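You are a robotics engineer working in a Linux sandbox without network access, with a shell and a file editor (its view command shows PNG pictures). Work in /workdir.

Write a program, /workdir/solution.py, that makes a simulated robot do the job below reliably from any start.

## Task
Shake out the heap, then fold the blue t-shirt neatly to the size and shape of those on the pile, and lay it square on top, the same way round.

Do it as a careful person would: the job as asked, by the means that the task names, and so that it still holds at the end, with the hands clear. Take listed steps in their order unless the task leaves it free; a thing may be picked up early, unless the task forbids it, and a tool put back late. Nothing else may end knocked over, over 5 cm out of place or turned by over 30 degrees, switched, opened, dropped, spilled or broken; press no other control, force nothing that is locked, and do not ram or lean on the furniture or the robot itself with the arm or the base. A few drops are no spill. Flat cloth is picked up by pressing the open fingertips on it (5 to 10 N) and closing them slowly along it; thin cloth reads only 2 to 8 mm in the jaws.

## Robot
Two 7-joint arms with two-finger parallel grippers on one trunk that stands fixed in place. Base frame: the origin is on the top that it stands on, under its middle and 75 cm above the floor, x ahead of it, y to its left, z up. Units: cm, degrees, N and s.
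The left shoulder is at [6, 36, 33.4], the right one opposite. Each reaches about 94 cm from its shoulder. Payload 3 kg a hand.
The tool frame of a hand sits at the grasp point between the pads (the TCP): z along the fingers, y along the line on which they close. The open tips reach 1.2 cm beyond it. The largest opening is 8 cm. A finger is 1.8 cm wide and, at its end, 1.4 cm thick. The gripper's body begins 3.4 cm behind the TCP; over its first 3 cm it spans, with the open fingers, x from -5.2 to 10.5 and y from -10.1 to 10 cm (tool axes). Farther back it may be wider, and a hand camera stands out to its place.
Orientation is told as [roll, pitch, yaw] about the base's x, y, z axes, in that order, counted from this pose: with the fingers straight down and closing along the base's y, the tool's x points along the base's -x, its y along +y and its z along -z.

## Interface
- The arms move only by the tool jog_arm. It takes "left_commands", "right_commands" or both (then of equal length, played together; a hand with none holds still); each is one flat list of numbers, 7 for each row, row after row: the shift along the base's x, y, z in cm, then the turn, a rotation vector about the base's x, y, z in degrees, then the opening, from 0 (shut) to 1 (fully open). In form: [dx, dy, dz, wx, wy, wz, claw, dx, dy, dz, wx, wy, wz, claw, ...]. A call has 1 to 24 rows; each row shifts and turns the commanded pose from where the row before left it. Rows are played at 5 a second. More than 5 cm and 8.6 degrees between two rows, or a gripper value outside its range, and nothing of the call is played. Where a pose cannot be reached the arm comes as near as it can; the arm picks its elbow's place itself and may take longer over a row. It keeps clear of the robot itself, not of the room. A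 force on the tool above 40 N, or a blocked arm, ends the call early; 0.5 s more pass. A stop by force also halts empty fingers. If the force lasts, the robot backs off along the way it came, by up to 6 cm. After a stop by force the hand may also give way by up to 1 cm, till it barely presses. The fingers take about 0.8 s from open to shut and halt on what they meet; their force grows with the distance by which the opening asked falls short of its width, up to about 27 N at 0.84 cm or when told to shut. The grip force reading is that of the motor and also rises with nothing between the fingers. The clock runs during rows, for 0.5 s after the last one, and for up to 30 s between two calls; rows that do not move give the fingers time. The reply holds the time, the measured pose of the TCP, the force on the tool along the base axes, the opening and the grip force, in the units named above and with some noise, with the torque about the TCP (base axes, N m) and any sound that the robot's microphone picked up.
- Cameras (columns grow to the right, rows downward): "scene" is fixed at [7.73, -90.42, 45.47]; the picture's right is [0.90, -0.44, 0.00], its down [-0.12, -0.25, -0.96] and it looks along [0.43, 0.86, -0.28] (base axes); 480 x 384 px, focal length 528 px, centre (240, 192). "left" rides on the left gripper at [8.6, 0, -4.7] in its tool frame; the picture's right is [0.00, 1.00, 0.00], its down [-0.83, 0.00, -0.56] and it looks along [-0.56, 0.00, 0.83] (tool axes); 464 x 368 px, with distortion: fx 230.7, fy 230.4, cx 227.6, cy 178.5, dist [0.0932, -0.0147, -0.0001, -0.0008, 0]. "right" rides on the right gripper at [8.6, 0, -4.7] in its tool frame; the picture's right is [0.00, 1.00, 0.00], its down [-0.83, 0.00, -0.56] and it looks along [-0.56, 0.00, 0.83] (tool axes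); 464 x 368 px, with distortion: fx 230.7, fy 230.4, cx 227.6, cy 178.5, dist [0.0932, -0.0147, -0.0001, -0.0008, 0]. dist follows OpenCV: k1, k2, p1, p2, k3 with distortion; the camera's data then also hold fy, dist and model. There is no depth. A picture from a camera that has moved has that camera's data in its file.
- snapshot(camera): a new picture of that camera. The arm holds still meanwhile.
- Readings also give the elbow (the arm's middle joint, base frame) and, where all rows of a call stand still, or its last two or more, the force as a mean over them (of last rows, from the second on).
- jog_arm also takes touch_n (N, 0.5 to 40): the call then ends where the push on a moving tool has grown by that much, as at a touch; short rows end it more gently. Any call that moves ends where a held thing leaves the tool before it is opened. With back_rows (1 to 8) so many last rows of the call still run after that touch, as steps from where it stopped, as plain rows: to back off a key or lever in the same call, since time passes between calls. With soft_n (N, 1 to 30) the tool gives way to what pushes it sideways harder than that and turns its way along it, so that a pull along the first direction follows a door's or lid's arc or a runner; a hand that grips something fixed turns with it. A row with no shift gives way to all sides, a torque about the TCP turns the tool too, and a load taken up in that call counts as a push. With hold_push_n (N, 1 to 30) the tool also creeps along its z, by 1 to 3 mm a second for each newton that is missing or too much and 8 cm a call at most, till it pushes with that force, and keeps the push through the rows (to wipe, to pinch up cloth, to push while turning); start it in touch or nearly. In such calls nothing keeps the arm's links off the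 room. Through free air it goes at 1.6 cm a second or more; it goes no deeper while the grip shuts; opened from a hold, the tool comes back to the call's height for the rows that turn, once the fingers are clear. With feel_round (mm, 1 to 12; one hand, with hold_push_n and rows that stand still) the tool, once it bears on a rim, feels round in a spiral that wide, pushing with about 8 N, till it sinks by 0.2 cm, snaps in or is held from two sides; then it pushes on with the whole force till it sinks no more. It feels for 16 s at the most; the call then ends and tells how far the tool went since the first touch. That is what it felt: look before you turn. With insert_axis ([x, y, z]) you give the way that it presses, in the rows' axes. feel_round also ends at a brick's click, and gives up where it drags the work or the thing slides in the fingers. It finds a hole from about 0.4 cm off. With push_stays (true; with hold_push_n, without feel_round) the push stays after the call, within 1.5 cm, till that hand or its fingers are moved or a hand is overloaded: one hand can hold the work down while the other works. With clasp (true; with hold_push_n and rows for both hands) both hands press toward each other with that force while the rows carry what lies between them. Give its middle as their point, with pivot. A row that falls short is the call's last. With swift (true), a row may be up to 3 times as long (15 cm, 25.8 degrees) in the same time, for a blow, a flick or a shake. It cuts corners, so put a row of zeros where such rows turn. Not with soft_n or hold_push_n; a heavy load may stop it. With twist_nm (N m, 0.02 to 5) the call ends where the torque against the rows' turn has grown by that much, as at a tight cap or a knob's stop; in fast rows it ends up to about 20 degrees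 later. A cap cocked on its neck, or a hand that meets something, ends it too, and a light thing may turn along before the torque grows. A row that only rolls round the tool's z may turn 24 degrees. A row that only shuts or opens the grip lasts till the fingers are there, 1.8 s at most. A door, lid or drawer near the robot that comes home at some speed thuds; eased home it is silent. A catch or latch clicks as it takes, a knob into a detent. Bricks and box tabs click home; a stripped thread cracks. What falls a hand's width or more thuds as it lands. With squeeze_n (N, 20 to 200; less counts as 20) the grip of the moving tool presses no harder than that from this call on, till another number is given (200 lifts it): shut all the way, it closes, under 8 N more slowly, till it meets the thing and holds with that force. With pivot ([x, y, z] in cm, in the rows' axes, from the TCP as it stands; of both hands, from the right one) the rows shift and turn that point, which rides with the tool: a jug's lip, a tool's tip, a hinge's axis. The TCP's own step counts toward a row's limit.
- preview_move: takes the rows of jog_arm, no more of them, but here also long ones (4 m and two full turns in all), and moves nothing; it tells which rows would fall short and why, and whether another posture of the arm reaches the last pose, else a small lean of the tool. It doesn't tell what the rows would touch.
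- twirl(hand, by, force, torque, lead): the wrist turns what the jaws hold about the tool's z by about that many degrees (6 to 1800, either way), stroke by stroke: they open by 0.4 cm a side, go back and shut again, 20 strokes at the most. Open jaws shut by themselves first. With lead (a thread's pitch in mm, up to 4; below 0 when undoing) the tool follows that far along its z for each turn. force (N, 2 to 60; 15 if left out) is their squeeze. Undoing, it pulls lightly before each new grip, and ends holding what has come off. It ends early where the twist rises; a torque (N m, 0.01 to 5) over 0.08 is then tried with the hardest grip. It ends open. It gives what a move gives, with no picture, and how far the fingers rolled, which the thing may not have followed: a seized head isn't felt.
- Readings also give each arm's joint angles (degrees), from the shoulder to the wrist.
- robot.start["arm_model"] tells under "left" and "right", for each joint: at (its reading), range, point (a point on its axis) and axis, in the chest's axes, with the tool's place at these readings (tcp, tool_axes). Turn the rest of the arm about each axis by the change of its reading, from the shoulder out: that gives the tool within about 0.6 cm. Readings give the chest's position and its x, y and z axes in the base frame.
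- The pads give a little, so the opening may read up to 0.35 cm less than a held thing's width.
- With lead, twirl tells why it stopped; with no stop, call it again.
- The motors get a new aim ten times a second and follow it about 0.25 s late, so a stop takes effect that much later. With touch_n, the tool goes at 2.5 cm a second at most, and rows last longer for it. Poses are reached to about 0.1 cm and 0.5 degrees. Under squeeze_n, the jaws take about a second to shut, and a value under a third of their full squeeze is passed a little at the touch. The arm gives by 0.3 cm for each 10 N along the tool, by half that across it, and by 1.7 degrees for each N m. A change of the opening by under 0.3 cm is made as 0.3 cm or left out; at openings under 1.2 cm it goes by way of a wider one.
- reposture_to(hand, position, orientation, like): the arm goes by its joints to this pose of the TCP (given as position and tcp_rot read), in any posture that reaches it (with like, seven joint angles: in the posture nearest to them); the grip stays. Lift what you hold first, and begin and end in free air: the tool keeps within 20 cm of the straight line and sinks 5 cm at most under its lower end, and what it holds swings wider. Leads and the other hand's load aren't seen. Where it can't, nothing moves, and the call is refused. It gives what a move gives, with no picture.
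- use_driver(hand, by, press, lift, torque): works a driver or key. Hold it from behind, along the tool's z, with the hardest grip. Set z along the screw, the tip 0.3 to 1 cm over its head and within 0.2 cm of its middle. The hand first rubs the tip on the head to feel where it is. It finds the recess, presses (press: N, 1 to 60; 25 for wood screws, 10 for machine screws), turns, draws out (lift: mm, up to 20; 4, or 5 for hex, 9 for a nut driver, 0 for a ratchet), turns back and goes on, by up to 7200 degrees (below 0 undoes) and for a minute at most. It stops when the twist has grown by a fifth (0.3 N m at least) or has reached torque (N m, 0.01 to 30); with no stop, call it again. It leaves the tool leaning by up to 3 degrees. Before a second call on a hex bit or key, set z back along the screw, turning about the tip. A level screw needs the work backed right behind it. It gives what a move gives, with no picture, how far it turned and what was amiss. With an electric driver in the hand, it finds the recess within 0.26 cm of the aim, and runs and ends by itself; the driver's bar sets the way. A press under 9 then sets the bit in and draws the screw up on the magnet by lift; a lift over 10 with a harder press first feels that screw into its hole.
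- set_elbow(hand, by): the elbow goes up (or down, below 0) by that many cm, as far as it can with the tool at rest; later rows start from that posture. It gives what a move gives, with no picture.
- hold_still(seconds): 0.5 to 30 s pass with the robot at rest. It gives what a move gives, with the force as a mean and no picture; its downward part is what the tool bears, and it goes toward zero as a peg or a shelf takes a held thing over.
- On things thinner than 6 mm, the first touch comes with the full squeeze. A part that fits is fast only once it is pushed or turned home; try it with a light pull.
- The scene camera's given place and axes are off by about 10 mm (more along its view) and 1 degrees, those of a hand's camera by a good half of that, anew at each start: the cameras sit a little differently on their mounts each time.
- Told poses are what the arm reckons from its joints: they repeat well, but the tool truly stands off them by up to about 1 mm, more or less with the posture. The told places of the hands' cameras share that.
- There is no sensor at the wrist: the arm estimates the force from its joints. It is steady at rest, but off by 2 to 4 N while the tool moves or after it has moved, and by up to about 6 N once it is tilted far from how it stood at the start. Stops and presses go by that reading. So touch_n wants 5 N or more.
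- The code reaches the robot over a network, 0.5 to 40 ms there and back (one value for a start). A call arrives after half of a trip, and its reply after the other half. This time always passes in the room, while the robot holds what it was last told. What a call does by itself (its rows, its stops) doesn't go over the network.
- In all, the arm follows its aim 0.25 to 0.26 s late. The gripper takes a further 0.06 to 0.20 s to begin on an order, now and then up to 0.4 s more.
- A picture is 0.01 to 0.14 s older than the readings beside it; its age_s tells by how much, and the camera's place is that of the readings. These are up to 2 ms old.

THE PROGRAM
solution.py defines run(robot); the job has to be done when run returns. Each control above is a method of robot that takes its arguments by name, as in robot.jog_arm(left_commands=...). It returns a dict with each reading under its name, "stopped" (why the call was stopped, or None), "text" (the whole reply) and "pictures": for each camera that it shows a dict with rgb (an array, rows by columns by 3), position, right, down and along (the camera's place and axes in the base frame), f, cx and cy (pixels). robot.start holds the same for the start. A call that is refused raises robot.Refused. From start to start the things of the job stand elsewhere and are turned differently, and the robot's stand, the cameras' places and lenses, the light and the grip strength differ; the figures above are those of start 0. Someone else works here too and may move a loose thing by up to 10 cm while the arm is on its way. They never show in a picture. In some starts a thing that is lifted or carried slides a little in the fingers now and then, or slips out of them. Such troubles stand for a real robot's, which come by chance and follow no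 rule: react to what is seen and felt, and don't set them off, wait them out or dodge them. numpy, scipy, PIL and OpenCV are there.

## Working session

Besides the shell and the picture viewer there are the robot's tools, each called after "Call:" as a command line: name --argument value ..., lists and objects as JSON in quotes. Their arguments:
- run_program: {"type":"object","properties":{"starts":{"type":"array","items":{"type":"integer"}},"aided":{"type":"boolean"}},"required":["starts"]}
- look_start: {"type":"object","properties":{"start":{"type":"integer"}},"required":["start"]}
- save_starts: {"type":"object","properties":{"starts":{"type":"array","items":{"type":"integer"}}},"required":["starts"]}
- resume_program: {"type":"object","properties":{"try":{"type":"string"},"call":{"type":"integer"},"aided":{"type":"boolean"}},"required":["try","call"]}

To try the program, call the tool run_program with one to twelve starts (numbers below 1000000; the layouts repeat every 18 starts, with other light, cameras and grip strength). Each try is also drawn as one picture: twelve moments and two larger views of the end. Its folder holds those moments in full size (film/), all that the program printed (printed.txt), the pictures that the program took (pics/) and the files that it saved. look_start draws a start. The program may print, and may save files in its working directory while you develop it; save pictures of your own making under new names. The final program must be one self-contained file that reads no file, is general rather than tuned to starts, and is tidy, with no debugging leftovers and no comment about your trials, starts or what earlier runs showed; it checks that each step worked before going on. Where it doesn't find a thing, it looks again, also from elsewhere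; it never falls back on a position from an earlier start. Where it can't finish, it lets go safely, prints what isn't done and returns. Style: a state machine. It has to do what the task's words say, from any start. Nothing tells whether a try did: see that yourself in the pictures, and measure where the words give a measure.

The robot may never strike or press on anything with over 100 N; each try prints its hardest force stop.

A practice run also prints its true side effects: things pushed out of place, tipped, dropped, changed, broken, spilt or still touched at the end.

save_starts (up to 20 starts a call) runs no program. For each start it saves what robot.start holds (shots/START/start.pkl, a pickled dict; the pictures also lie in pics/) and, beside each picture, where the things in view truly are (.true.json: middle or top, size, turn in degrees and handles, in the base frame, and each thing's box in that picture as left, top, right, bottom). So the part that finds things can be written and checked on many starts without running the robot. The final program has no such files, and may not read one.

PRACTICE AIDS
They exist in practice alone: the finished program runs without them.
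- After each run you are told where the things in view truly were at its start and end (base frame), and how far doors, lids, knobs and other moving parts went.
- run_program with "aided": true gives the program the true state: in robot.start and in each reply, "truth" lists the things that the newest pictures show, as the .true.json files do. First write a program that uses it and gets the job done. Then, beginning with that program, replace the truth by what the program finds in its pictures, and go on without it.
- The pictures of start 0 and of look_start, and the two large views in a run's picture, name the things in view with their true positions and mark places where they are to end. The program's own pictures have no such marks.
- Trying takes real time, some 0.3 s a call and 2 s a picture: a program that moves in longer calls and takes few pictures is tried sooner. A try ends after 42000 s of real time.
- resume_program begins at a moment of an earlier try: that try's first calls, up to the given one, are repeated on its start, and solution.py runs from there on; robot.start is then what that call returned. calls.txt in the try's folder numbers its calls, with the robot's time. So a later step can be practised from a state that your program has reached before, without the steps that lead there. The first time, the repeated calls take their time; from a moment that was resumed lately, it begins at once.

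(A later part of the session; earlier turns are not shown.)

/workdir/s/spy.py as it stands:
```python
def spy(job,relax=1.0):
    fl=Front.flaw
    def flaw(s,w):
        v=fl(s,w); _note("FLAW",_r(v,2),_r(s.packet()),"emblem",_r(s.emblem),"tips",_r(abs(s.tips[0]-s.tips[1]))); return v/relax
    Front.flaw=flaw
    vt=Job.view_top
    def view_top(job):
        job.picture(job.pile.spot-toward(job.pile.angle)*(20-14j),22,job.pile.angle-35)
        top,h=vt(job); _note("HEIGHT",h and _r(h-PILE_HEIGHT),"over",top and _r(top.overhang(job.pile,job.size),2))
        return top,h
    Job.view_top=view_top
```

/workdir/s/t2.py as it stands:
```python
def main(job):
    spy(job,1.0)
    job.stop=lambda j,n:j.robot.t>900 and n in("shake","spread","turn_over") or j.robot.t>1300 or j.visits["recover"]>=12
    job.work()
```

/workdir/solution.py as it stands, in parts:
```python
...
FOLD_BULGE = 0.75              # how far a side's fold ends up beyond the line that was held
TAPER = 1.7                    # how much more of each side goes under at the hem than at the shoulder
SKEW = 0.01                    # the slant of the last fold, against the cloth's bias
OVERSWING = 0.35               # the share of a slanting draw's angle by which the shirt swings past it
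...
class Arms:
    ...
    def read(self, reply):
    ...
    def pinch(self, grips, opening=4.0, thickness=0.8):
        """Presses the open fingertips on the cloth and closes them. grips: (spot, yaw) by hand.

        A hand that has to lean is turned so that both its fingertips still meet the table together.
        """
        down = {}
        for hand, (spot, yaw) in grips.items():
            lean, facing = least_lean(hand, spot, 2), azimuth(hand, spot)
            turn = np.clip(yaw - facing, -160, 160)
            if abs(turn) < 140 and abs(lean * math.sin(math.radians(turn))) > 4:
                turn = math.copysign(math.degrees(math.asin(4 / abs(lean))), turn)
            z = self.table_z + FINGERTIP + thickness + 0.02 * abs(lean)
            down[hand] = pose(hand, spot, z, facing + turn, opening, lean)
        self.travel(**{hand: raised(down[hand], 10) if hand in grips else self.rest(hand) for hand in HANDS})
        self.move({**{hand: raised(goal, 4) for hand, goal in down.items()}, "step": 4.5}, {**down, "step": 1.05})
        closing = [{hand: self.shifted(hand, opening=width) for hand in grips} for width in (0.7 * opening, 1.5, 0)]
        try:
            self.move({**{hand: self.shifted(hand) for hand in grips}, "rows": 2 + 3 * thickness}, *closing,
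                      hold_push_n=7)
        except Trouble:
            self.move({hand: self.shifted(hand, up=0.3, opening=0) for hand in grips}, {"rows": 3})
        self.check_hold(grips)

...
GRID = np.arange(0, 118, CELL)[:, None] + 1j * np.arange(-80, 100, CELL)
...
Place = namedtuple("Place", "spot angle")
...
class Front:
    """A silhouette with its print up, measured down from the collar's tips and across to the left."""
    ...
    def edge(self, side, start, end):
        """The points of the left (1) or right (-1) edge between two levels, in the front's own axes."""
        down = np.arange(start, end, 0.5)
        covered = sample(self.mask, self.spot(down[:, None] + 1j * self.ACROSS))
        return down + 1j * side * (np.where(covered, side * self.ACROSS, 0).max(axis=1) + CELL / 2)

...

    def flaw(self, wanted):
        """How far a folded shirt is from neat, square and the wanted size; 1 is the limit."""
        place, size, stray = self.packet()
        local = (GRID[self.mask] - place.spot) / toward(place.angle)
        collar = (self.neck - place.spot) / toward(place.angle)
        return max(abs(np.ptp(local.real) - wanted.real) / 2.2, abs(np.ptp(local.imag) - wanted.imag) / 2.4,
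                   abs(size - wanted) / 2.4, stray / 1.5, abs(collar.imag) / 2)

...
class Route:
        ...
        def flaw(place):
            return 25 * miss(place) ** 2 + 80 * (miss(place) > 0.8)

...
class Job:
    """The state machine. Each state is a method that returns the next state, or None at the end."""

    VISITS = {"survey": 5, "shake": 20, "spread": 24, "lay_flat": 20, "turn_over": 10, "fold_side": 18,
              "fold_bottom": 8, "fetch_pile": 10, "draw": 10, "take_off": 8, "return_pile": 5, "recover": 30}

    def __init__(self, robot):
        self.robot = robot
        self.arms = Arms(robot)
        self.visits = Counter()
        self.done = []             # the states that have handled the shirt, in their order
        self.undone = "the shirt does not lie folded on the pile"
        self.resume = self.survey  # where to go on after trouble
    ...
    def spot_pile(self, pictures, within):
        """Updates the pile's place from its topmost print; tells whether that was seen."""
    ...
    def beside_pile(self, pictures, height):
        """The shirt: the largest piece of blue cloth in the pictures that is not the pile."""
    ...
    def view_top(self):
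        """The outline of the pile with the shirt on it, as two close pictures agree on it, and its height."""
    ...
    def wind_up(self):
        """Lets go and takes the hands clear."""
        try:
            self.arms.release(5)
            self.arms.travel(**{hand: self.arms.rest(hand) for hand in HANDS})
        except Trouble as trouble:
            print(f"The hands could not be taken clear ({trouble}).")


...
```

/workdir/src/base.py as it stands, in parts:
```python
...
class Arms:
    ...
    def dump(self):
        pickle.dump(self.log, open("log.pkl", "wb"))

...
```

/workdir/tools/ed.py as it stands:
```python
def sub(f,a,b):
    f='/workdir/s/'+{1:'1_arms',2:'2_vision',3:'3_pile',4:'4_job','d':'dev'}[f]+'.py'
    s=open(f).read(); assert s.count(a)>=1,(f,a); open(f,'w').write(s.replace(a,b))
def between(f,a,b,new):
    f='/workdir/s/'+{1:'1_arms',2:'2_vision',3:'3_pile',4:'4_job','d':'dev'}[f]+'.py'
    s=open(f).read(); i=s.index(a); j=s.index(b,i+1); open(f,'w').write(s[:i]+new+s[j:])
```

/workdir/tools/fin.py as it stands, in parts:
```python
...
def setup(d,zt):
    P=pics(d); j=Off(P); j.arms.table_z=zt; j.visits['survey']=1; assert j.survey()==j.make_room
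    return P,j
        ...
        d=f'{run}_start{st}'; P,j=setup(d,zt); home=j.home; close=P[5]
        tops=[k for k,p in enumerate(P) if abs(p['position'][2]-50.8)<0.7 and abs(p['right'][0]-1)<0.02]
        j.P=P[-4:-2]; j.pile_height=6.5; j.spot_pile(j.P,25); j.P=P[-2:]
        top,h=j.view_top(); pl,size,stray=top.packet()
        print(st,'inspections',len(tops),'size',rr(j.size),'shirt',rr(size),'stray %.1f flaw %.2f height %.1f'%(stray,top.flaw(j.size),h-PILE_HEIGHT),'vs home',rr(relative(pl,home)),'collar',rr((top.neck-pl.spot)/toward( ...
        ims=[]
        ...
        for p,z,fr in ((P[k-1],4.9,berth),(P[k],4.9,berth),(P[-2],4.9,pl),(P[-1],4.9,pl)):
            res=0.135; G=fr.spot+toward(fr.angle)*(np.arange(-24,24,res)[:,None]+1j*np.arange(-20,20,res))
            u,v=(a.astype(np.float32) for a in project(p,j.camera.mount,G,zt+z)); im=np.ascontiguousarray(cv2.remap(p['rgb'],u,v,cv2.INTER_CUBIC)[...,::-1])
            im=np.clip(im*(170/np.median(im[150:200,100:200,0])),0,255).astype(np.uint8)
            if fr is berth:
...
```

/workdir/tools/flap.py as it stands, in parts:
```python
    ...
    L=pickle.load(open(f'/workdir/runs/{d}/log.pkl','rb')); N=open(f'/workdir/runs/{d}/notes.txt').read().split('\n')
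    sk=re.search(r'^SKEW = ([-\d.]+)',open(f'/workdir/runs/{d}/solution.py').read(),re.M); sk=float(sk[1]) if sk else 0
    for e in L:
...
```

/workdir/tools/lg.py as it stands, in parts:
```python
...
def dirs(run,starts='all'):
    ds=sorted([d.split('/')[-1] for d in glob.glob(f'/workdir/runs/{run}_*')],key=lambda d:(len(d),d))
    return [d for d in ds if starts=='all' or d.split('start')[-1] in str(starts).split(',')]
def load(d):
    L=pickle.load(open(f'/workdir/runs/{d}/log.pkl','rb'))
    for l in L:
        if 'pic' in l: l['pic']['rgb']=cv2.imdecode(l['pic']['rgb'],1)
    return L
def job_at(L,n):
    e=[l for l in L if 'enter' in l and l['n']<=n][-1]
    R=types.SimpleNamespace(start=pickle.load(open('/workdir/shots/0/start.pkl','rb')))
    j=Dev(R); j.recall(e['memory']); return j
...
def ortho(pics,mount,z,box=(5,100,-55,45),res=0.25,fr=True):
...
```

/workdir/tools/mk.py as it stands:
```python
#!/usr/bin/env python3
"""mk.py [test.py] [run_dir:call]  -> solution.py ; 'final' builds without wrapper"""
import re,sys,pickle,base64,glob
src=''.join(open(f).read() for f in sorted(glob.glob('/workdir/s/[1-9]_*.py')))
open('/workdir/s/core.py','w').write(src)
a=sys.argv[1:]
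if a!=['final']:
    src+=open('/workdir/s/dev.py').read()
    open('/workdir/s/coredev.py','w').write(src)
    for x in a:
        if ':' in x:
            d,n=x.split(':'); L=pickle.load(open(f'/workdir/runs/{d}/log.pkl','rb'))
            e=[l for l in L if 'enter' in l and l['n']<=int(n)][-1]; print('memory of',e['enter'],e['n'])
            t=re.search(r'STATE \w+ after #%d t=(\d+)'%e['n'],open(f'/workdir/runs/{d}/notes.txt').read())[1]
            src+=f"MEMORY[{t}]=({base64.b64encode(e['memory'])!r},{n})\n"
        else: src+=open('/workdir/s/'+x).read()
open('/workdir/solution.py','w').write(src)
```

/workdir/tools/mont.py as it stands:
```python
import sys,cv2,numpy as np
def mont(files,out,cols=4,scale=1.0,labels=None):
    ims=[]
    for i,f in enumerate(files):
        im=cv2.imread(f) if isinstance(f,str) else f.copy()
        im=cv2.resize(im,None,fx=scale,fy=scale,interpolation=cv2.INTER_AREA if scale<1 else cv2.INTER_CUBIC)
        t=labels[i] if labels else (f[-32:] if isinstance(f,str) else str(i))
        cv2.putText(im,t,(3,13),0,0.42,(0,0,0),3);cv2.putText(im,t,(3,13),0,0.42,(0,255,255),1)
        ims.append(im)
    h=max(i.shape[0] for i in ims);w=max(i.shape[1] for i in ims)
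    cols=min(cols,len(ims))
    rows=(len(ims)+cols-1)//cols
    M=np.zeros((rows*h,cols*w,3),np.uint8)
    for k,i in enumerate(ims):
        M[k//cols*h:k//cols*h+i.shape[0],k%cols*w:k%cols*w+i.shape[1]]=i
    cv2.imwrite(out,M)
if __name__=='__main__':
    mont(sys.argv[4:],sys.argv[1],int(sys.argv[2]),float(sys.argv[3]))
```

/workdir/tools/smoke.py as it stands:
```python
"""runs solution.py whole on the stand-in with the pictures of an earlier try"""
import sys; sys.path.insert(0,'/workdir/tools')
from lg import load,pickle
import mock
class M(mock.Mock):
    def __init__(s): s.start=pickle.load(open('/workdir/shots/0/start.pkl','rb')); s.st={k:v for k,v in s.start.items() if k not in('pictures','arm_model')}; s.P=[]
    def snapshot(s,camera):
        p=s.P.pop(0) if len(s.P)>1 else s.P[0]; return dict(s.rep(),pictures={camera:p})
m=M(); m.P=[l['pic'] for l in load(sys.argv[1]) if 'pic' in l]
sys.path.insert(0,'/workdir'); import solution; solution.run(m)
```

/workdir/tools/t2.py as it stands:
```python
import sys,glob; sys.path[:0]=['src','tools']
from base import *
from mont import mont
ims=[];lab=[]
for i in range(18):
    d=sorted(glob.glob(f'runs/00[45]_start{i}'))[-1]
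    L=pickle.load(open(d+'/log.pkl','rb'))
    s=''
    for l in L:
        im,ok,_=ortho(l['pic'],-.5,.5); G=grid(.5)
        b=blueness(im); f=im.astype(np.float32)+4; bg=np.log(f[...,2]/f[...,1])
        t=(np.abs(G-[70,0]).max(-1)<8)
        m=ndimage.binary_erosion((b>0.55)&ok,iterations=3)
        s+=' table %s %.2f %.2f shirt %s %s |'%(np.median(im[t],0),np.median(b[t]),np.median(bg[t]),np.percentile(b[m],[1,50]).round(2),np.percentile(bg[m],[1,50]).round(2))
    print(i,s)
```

View /workdir/view/b.png

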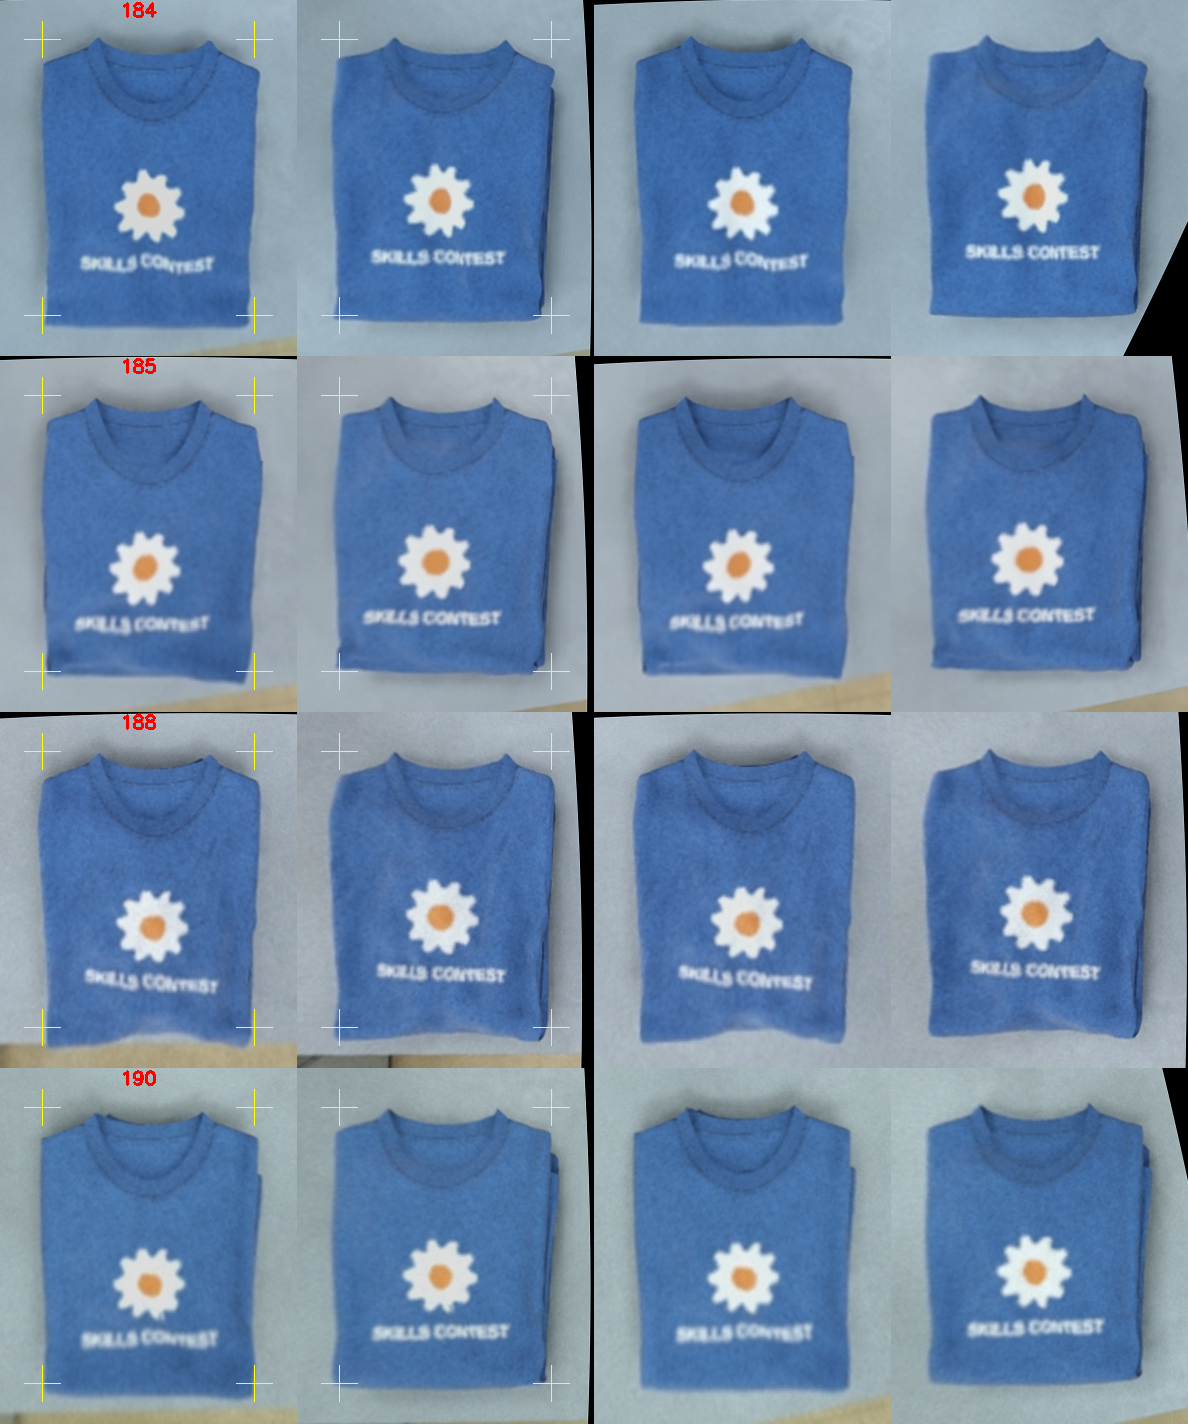

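View /workdir/view/a.png

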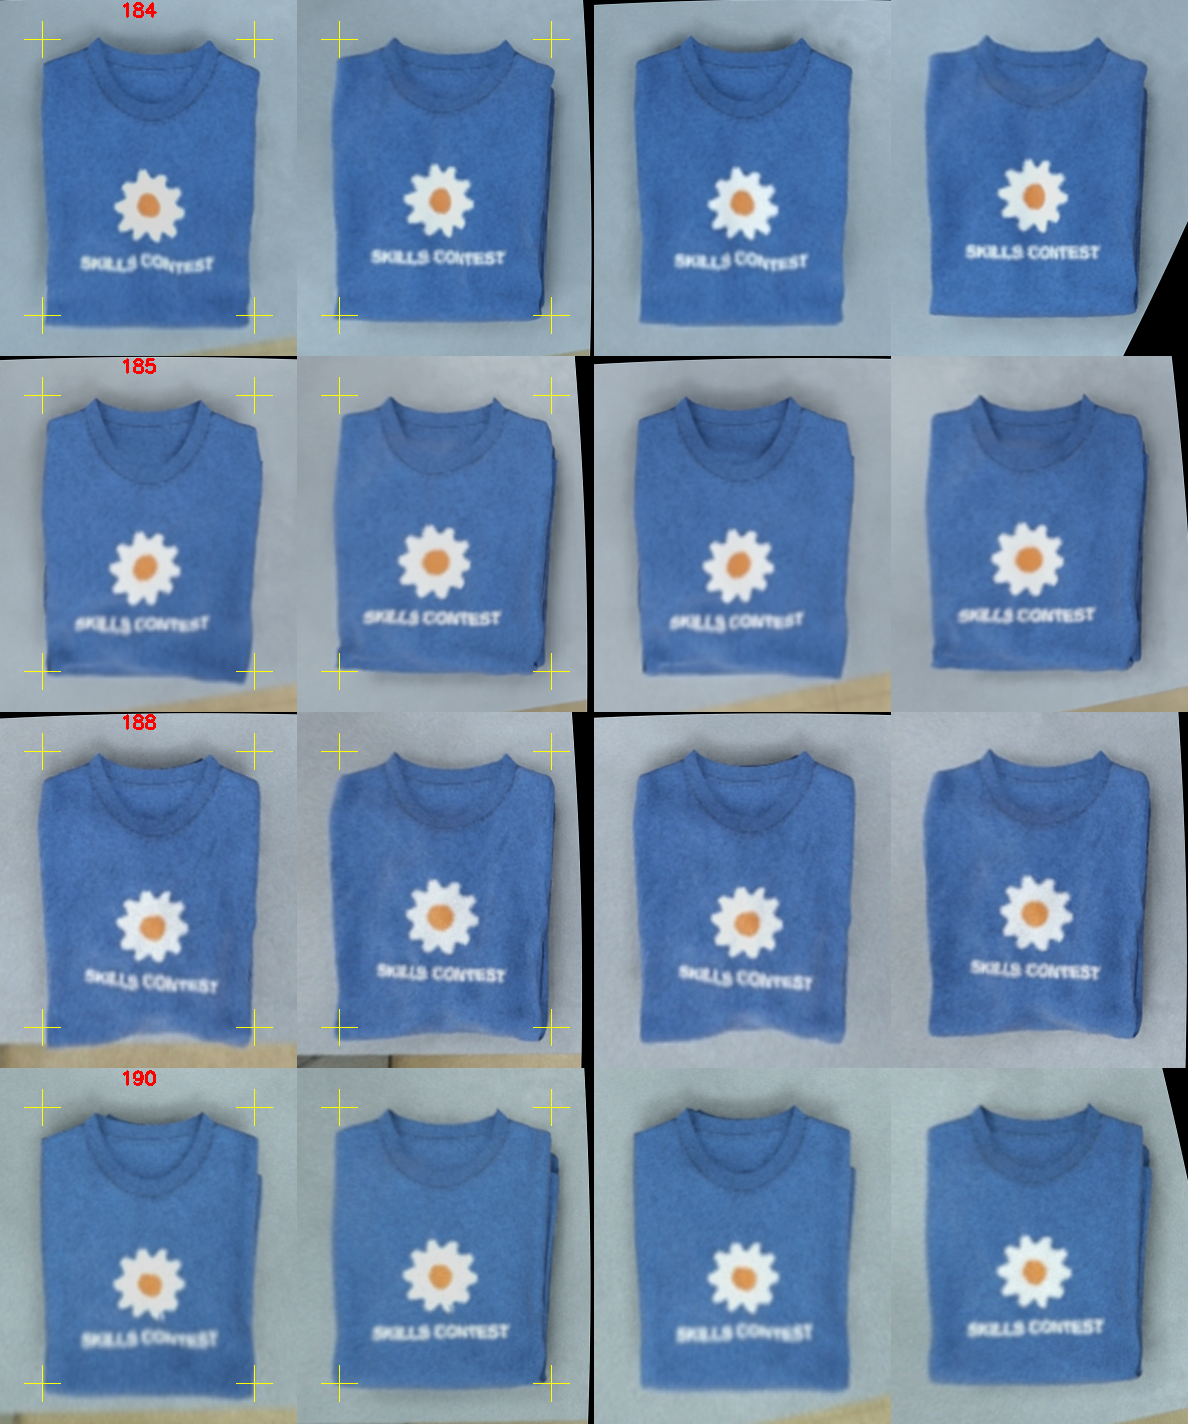

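```bash
cd /tmp; sed -i "s/abs(p\['position'\]\[2\]-50.8)<0.7 and abs(p\['right'\]\[0\]-1)<0.02/abs(p['position'][2]-50.8)<2.5 and p['right'][0]>0.8/; s/res=0.135/res=0.17/; s/im\[150:200,100:200,0\]/im[100:140,80:160,0]/" /workdir/tools/fin.py; python3 /workdir/tools/fin.py 040 191:-0.3,193:-0.7,195:-0.8,197:0.1 >/dev/null
```

```text
(no output)
```

View /workdir/view/a.png

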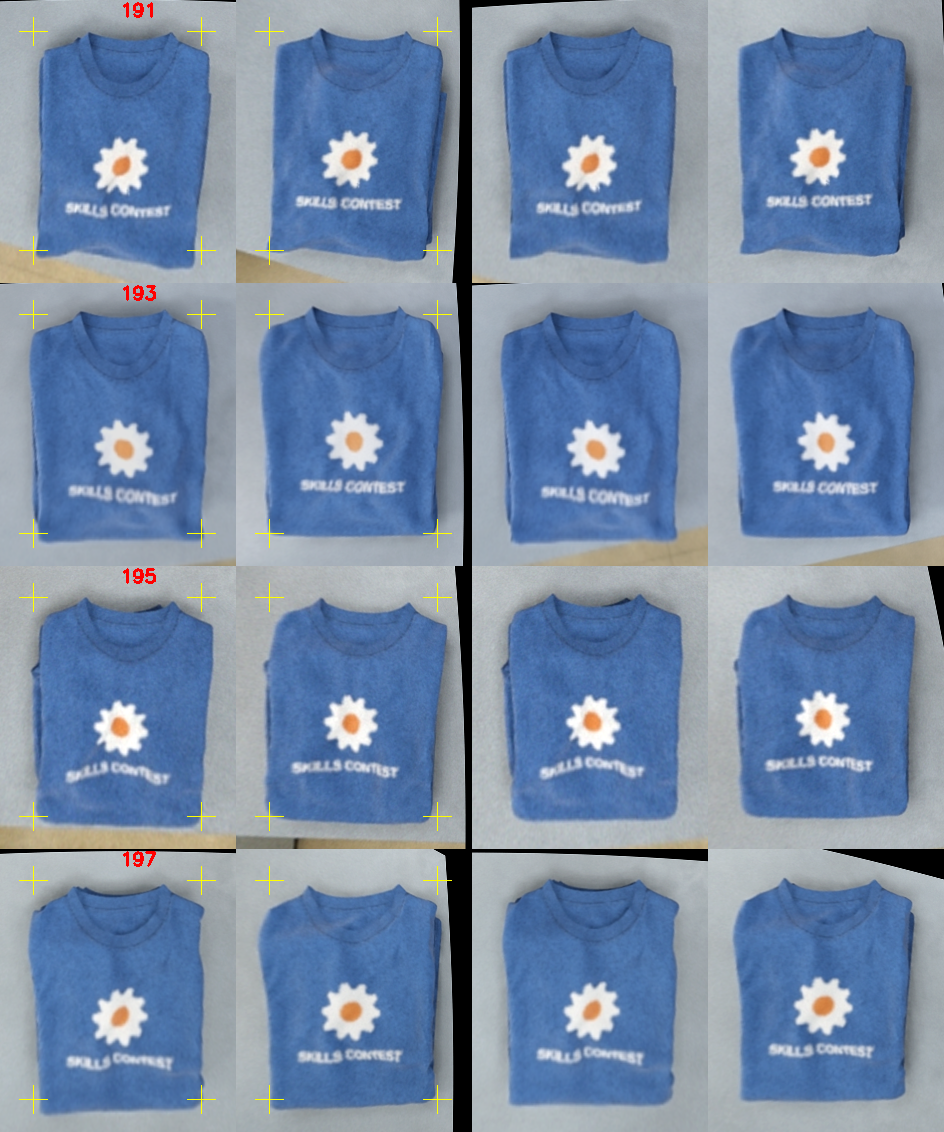

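```bash
cd /tmp; cat > /workdir/tools/collect.py <<'E'
import sys; sys.path.insert(0,'/workdir/tools')
from fin import *
out=[]
def pack(tag,kind,f,size,sk): out.append((tag,kind,np.packbits(f.mask),tuple(f.print),size,sk))
for run in '029 031 032 033 034 037 039'.split():
  for d in dirs(run):
    if not os.path.exists(f'/workdir/runs/{d}/log.pkl'): continue
    sk=re.search(r'^SKEW = ([-\d.]+)',open(f'/workdir/runs/{d}/solution.py').read(),re.M); sk=float(sk[1]) if sk else 0
    L=load(d)
    for e in L:
        try:
          if e.get('enter')=='fold_bottom':
            j=job_at(L,e['n']); P=[l['pic'] for l in L if 'pic' in l and l['n']>e['n']][:2]; s=j.beside_pile(P,1.5); f=Front(s.mask,s.print)
            if f.length<42: pack(d,'pre',f,j.size,sk)
          if e.get('enter')=='inspect' and run>='037':
            j=job_at(L,e['n']); P=[l['pic'] for l in L if 'pic' in l and l['n']>e['n']][1:3]; j.picture=lambda *a,**k:P.pop(0); f,h=Job.view_top(j); pack(d,'post',f,j.size,sk)
        except Exception as x: print(d,e['enter'],repr(x)[:80])
for st,zt in {180:-0.3,181:-0.2,182:0,183:-0.1,184:-0.1,185:-0.7,188:-0.1,190:-0.5,191:-0.3,193:-0.7,195:-0.8,197:0.1}.items():
    d=f'040_start{st}'; P,j=setup(d,zt); k=[k for k,p in enumerate(P) if abs(p['position'][2]-50.8)<2.5 and p['right'][0]>0.8][-2]
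    j.pile=Place(74+0j,0); j.spot_pile(P[k-3:k-1],12); s=j.beside_pile(P[k-3:k-1],1.5); pack(d,'pre',Front(s.mask,s.print),j.size,0.01)
    j.P=P[k-1:k+1]; pack(d,'post',j.view_top()[0],j.size,0.01)
pickle.dump(out,open('/workdir/tools/packets.pkl','wb'))
E
python3 /workdir/tools/collect.py; cat > /workdir/tools/steps.py <<'E'
import sys; sys.path.insert(0,'/workdir/tools')
from lg import *
D=pickle.load(open('/workdir/tools/packets.pkl','rb')); by={}
for tag,kind,m,pr,size,sk in D:
    f=Front(np.unpackbits(m)[:GRID.size].reshape(GRID.shape)>0,Place(*pr)); o=[]
    for side in (1,-1):
        e=side*f.edge(side,4.5,f.length-2).imag
        o+=[(e[3:]-e[:-3]).max(),(e[2:]-np.linspace(e[2],e[-1],len(e)-2)).max()]
    w=[np.mean(f.edge(1,a,a+2).imag-f.edge(-1,a,a+2).imag) for a in (4,9,20,f.length-4)]
    print(('\n'+tag[:3]+'/'+tag[9:] if kind=='pre' else '  |'),'step L %.1f R %.1f  chord L %.1f R %.1f'%(o[0],o[2],o[1],o[3]),'w',*np.round(w,1),'flaw %.2f'%f.flaw(size),end='')
    by.setdefault((sk,kind),[]).append(o+w)
print()
for k,v in sorted(by.items()): print(k,len(v),np.round(np.mean(v,0),2))
E
python3 /workdir/tools/steps.py
```

```text
037_start154 fold_bottom AttributeError("'NoneType' object has no attribute 'angle'")

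029/90 step L 0.6 R 2.4  chord L 1.5 R 3.8 w 29.1 30.3 31.0 28.3 flaw 2.25
029/97 step L 0.6 R 0.3  chord L 1.3 R 1.1 w 28.5 29.0 29.5 27.0 flaw 0.86
031/109 step L 0.3 R 0.3  chord L 1.1 R 1.3 w 27.2 28.0 28.9 26.8 flaw 0.77
031/111 step L 1.2 R 0.3  chord L 2.4 R 0.8 w 27.2 27.6 29.3 27.0 flaw 1.14
031/112 step L 0.3 R 0.6  chord L 1.1 R 1.2 w 27.8 28.3 29.5 27.7 flaw 0.81
031/123 step L 1.2 R 0.3  chord L 2.2 R 1.4 w 28.0 28.5 30.9 27.3 flaw 1.06
031/125 step L 0.6 R 0.3  chord L 1.3 R 1.7 w 28.0 28.9 29.5 27.5 flaw 1.01
032/128 step L 1.5 R 0.6  chord L 2.0 R 1.6 w 26.8 27.4 29.5 26.7 flaw 1.10
032/132 step L 0.3 R 0.3  chord L 0.8 R 0.4 w 28.4 28.2 28.3 27.0 flaw 0.49
032/135 step L 0.3 R 0.3  chord L 1.0 R 0.6 w 28.9 29.3 29.3 27.8 flaw 0.77
032/137 step L 0.6 R 0.3  chord L 1.2 R 1.1 w 27.1 27.8 29.0 26.9 flaw 0.54
033/132 step L 0.6 R 0.3  chord L 0.7 R 1.0 w 28.6 28.6 29.1 26.8 flaw 0.59
034/144 step L 0.3 R 0.3  chord L 0.9 R 0.7 w 28.0 28.0 28.2 25.8 flaw 0.86
034/149 step L 0.6 R 0.6  chord L 1.8 R 1.2 w 27.1 28.4 29.5 27.4 flaw 0.89
034/152 step L 0.3 R 0.3  chord L 1.2 R 0.6 w 28.8 28.9 28.4 26.2 flaw 0.90
034/154 step L 0.6 R 1.8  chord L 0.6 R 2.8 w 27.9 27.9 30.1 27.1 flaw 1.44
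034/157 step L 0.3 R 0.3  chord L 0.5 R 1.0 w 29.0 29.4 28.6 26.7 flaw 0.91  | step L 0.6 R 0.6  chord L 0.4 R 1.1 w 29.2 29.8 28.9 27.1 flaw 0.62
039/163 step L 0.3 R 1.8  chord L 1.1 R 2.5 w 28.3 28.1 30.2 26.3 flaw 1.41
039/163 step L 0.3 R 1.8  chord L 0.7 R 3.3 w 27.8 28.3 30.6 26.7 flaw 1.59
039/164 step L 0.3 R 0.6  chord L 0.8 R 1.4 w 27.7 28.5 29.7 27.5 flaw 0.58  | step L 0.3 R 0.3  chord L 0.5 R 0.9 w 29.6 30.6 29.4 28.4 flaw 0.95
039/165 step L 0.3 R 0.3  chord L 0.6 R 0.6 w 27.9 27.3 27.9 26.6 flaw 0.51  | step L 0.3 R 0.3  chord L 0.3 R 0.2 w 28.7 28.6 27.9 27.3 flaw 0.44
039/166 step L 0.3 R 0.9  chord L 0.4 R 1.5 w 28.3 28.9 29.3 27.1 flaw 0.74  | step L 0.0 R 0.6  chord L 0.2 R 1.0 w 29.5 30.0 28.2 27.1 flaw 1.02
039/167 step L 0.3 R 0.3  chord L 1.4 R 1.2 w 26.4 26.9 28.1 26.3 flaw 0.69  | step L 1.5 R 0.3  chord L 1.0 R 0.6 w 27.7 29.2 28.6 26.6 flaw 0.82
039/168 step L 0.9 R 0.9  chord L 0.7 R 1.8 w 27.9 27.7 29.1 27.0 flaw 0.88  | step L 0.3 R 1.2  chord L 0.5 R 1.1 w 29.3 29.2 28.5 27.5 flaw 0.63
039/169 step L 0.3 R 0.6  chord L 0.5 R 1.5 w 27.8 28.4 29.5 27.9 flaw 0.72  | step L 0.3 R 0.3  chord L 0.1 R 0.8 w 28.6 29.2 28.8 28.5 flaw 0.70
039/171 step L 0.3 R 0.6  chord L 0.8 R 1.7 w 27.4 28.3 28.6 25.7 flaw 0.94  | step L 0.3 R 0.9  chord L 0.3 R 2.0 w 28.3 30.0 28.6 26.7 flaw 0.90
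039/172 step L 0.3 R 0.6  chord L 0.2 R 0.9 w 28.2 27.9 27.9 27.0 flaw 0.62  | step L 0.3 R 0.6  chord L 0.4 R 0.4 w 28.4 29.1 28.2 28.9 flaw 0.52
039/174 step L 0.6 R 0.3  chord L 0.7 R 1.4 w 27.0 27.4 28.5 26.7 flaw 0.57  | step L 0.3 R 0.3  chord L 0.4 R 1.4 w 27.9 28.7 28.3 26.9 flaw 0.58
039/176 step L 0.3 R 0.3  chord L 0.7 R 1.2 w 28.2 28.2 28.5 26.5 flaw 0.79  | step L 0.6 R 0.6  chord L 0.4 R 0.5 w 28.9 29.0 28.0 27.5 flaw 0.48
039/178 step L 0.6 R 0.3  chord L 0.9 R 1.0 w 27.5 28.0 27.9 26.1 flaw 0.70  | step L 0.3 R 0.3  chord L 0.3 R 0.7 w 28.2 28.8 27.4 26.7 flaw 0.61
040/180 step L 0.6 R 0.6  chord L 0.3 R 1.8 w 27.4 28.3 29.0 27.4 flaw 0.65  | step L 0.6 R 0.9  chord L 1.0 R 0.8 w 28.3 29.8 28.8 28.0 flaw 0.61
040/181 step L 0.3 R 0.6  chord L 0.9 R 0.9 w 27.1 27.8 28.2 26.2 flaw 0.68  | step L 0.6 R 0.6  chord L 1.1 R 1.4 w 28.0 29.5 29.1 27.3 flaw 1.00
040/182 step L 0.3 R 0.3  chord L 0.8 R 0.3 w 28.2 28.0 27.5 26.5 flaw 0.65  | step L 0.3 R 0.6  chord L 0.8 R 0.5 w 29.1 29.2 28.2 27.4 flaw 0.66
040/183 step L 0.3 R 1.5  chord L 0.2 R 2.1 w 27.7 27.3 28.4 25.5 flaw 0.96  | step L 0.3 R 1.8  chord L 0.0 R 2.7 w 28.4 30.4 28.7 26.4 flaw 1.01
040/184 step L 0.3 R 0.6  chord L 0.7 R 0.6 w 27.5 27.9 28.0 26.7 flaw 0.43  | step L 0.3 R 0.3  chord L 0.5 R 0.5 w 28.9 29.0 27.9 27.0 flaw 0.52
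040/185 step L 0.3 R 0.3  chord L 1.0 R 0.8 w 27.3 28.0 28.5 26.4 flaw 0.53  | step L 0.3 R 0.3  chord L 1.0 R 0.7 w 28.0 29.2 28.3 27.4 flaw 0.60
040/188 step L 0.3 R 0.3  chord L 0.7 R 1.3 w 27.6 28.2 28.8 26.7 flaw 0.51  | step L 0.6 R 0.3  chord L 0.6 R 0.7 w 28.9 29.5 28.3 27.2 flaw 0.67
040/190 step L 0.3 R 0.3  chord L 0.5 R 1.0 w 28.0 28.3 29.0 27.0 flaw 0.50  | step L 0.6 R 0.0  chord L 1.1 R 0.2 w 28.7 29.7 28.5 27.6 flaw 0.64
040/191 step L 0.3 R 0.3  chord L 1.0 R 0.7 w 27.2 27.3 27.8 26.4 flaw 0.64  | step L 0.9 R 0.6  chord L 1.2 R 0.3 w 27.9 28.8 27.6 26.5 flaw 0.85
040/193 step L 0.3 R 1.2  chord L 1.1 R 1.8 w 28.0 28.5 30.0 27.1 flaw 0.89  | step L 0.6 R 0.9  chord L 0.8 R 0.9 w 28.7 30.4 29.1 28.3 flaw 0.55
040/195 step L 0.3 R 1.5  chord L 1.0 R 1.8 w 28.1 28.1 28.5 26.8 flaw 1.06  | step L 0.3 R 0.9  chord L 0.3 R 1.2 w 28.9 28.8 28.6 27.1 flaw 0.74
040/197 step L 0.6 R 0.9  chord L 0.8 R 1.8 w 26.1 26.2 28.8 27.0 flaw 0.77  | step L 0.3 R 0.3  chord L 0.5 R 0.8 w 28.4 28.9 27.9 27.3 flaw 0.64
(0, 'pre') 11 [ 0.68  1.46  0.55  1.36 27.93 28.5  29.52 27.29]
(0.01, 'post') 12 [ 0.47  0.73  0.62  0.9  28.53 29.46 28.42 27.29]
(0.01, 'pre') 12 [ 0.35  0.74  0.7   1.25 27.51 27.83 28.55 26.65]
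(0.02, 'post') 12 [ 0.42  0.4   0.52  0.89 28.71 29.36 28.41 27.45]
(0.02, 'pre') 19 [ 0.41  0.79  0.68  1.45 27.9  28.17 28.94 26.72]
```

```bash
cd /workdir; cp solution.py /workdir/s/final_040.txt; python3 - <<'E'
import sys; sys.path.insert(0,'/workdir/tools')
from ed import *
sub(1,"TAPER = 1.7 ","TAPER = 2.2 ")
sub(1,"SKEW = 0.01                    #","SKEW = 0.005                   #")
sub(2,'''    def flaw(self, wanted):''','''    def ledge(self):
        """How far the corner of a layer underneath juts out at a side."""
        edges = [side * self.edge(side, 4.5, self.length - 2).imag for side in (1, -1)]
        return max((edge[3:] - edge[:-3]).max() for edge in edges)

    def flaw(self, wanted):''')
sub(2,"stray / 1.5, abs(collar.imag) / 2)","stray / 1.5, self.ledge() / 1.25, abs(collar.imag) / 2)")
E
python3 tools/mk.py spy.py t2.py; cd /tmp; python3 /workdir/tools/smoke.py 034_start157 2>&1 | tail -3; cd /workdir; for s in 180 182 191; do python3 - $s <<'E'
import sys,glob,json
d=f'/workdir/runs/040_start{sys.argv[1]}'
print(sys.argv[1],len(glob.glob(d+'/pics/*_left.png')))
E
done; cat tools/seq.py
```

```text
t=265 loosen shake spread spread lay_flat fold_side fold_side fold_bottom draw
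180 76
182 64
191 84
"""seq.py run starts [res] [first] [last] : the overview of every assess with the chosen grips"""
import sys; sys.path.insert(0,'/workdir/tools')
from lg import *
res=float(sys.argv[3]) if len(sys.argv)>3 else 0.45
sel=slice(*[int(a) for a in sys.argv[4:6]]) if len(sys.argv)>5 else slice(None)
rows=[]
for d in dirs(sys.argv[1],sys.argv[2]):
    L=load(d); ims=[];labs=[]
    for i,l in enumerate(L):
        if l.get('enter') in ('assess','inspect','draw'):
            P=[];nxt=None
            for m in L[i+1:]:
                if 'enter' in m: nxt=m;break
                P.append(m)
            if len(P)<2: continue
            j=job_at(L,(nxt or l)['n'])
            im,px=ortho([p['pic'] for p in P[-2:]],j.camera.mount,j.arms.table_z+0.6,(5,100,-50,45),res)
            t=shirt_truth(P[-2]) or shirt_truth(P[-1])
            if t:
                for c,col in zip(t['own_corners']+[t['neck']],[(0,255,255)]*2+[(255,0,255)]*2+[(255,255,255)]): cv2.circle(im,px(complex(*c[:2])),2,col,-1)
            if nxt and j.grips and nxt['enter'] not in('shake','fetch_pile'):
                for h,g in j.grips.items(): cv2.drawMarker(im,px(g),(0,0,255) if h=='right' else (0,255,0),1,7,1)
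            ims.append(im); labs.append(f"{d.split('start')[1]}#{P[-1]['n']} >{nxt['enter'] if nxt else ''}")
    rows.append((ims[sel],labs[sel]))
mont(sum([r[0] for r in rows],[]),'/workdir/view/a.png',int(1700/(95/res)),1,sum([r[1] for r in rows],[]))
```

```bash
cd /tmp; cat > /workdir/tools/fseq.py <<'E'
"""fseq.py RUN start:zt,... : overviews of a final-build run"""
import sys; sys.path.insert(0,'/workdir/tools')
from fin import *
ims=[];labs=[]; res=0.6
for a in sys.argv[2].split(','):
    st,zt=a.split(':'); P,j=setup(f'{sys.argv[1]}_start{st}',float(zt))
    for p,q in zip(P[7:],P[8:]):
        if p['along'][0]<0.25 and p['position'][2]>55 and abs(p['position'][1]-3)<0.5 and abs(q['position'][1]-3)<0.5 and q['along'][0]>0.4:
            ims.append(ortho([p,q],j.camera.mount,float(zt)+0.6,(5,100,-50,45),res)[0]); labs.append(f"{st}#{q['n']}")
mont(ims,'/workdir/view/a.png',10,1,labs)
E
python3 /workdir/tools/fseq.py 040 191:-0.3,180:-0.3,182:0
```

```text
(no output)
```

View /workdir/view/a.png

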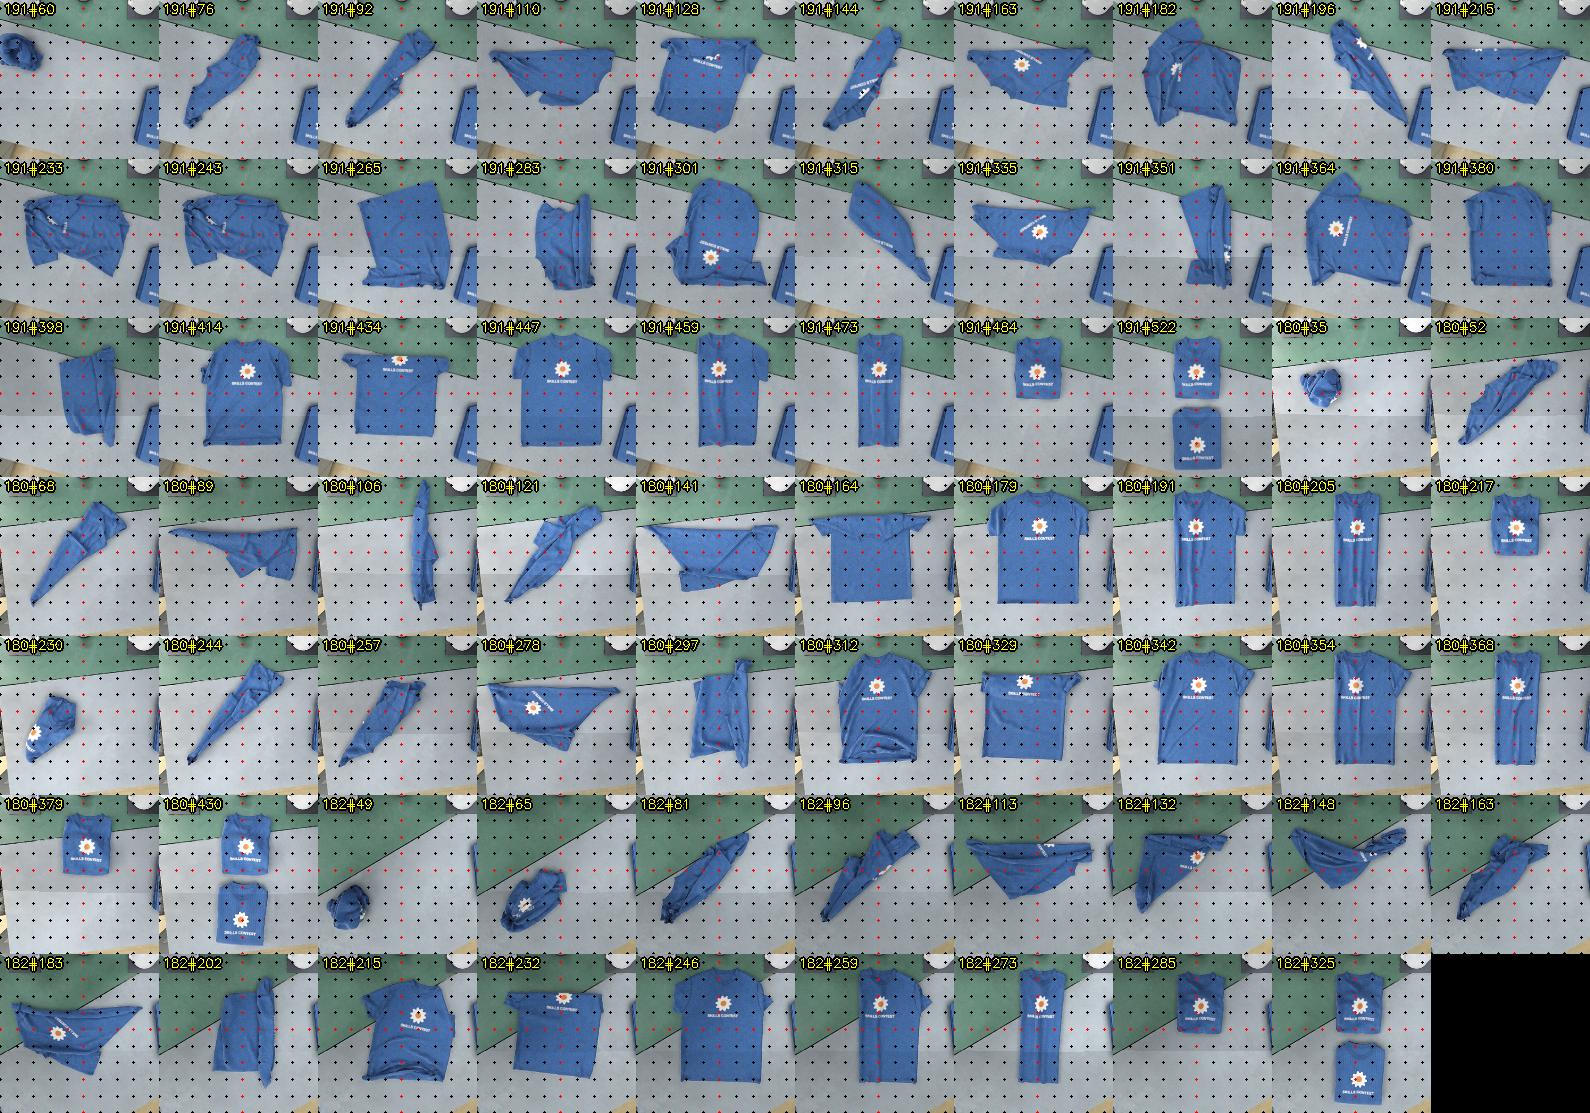

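```bash
cd /workdir; python3 - <<'E'
import sys; sys.path.insert(0,'/workdir/tools')
from ed import *
sub(4,'''        except Trouble:
            self.done.append("trouble")''','''        except Trouble as trouble:
            print(f"The step '{name}' went wrong ({trouble}); looking again.")
            self.done.append("trouble")''')
E
python3 tools/mk.py spy.py t2.py; cd /tmp; python3 /workdir/tools/smoke.py 034_start157 2>&1 | tail -3; cd /workdir; python3 tools/mk.py final; diff solution.py s/final_040.txt
```

```text
t=265 loosen shake spread spread lay_flat fold_side fold_side fold_bottom draw
49,50c49,50
< TAPER = 2.2                    # how much more of each side goes under at the hem than at the shoulder
< SKEW = 0.005                   # the slant of the last fold, against the cloth's bias
---
> TAPER = 1.7                    # how much more of each side goes under at the hem than at the shoulder
> SKEW = 0.01                    # the slant of the last fold, against the cloth's bias
684,688d683
<     def ledge(self):
<         """How far the corner of a layer underneath juts out at a side."""
<         edges = [side * self.edge(side, 4.5, self.length - 2).imag for side in (1, -1)]
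<         return max((edge[3:] - edge[:-3]).max() for edge in edges)
< 
695c690
<                    abs(size - wanted) / 2.4, stray / 1.5, self.ledge() / 1.25, abs(collar.imag) / 2)
---
>                    abs(size - wanted) / 2.4, stray / 1.5, abs(collar.imag) / 2)
885,886c880
<         except Trouble as trouble:
<             print(f"The step '{name}' went wrong ({trouble}); looking again.")
---
>         except Trouble:
```

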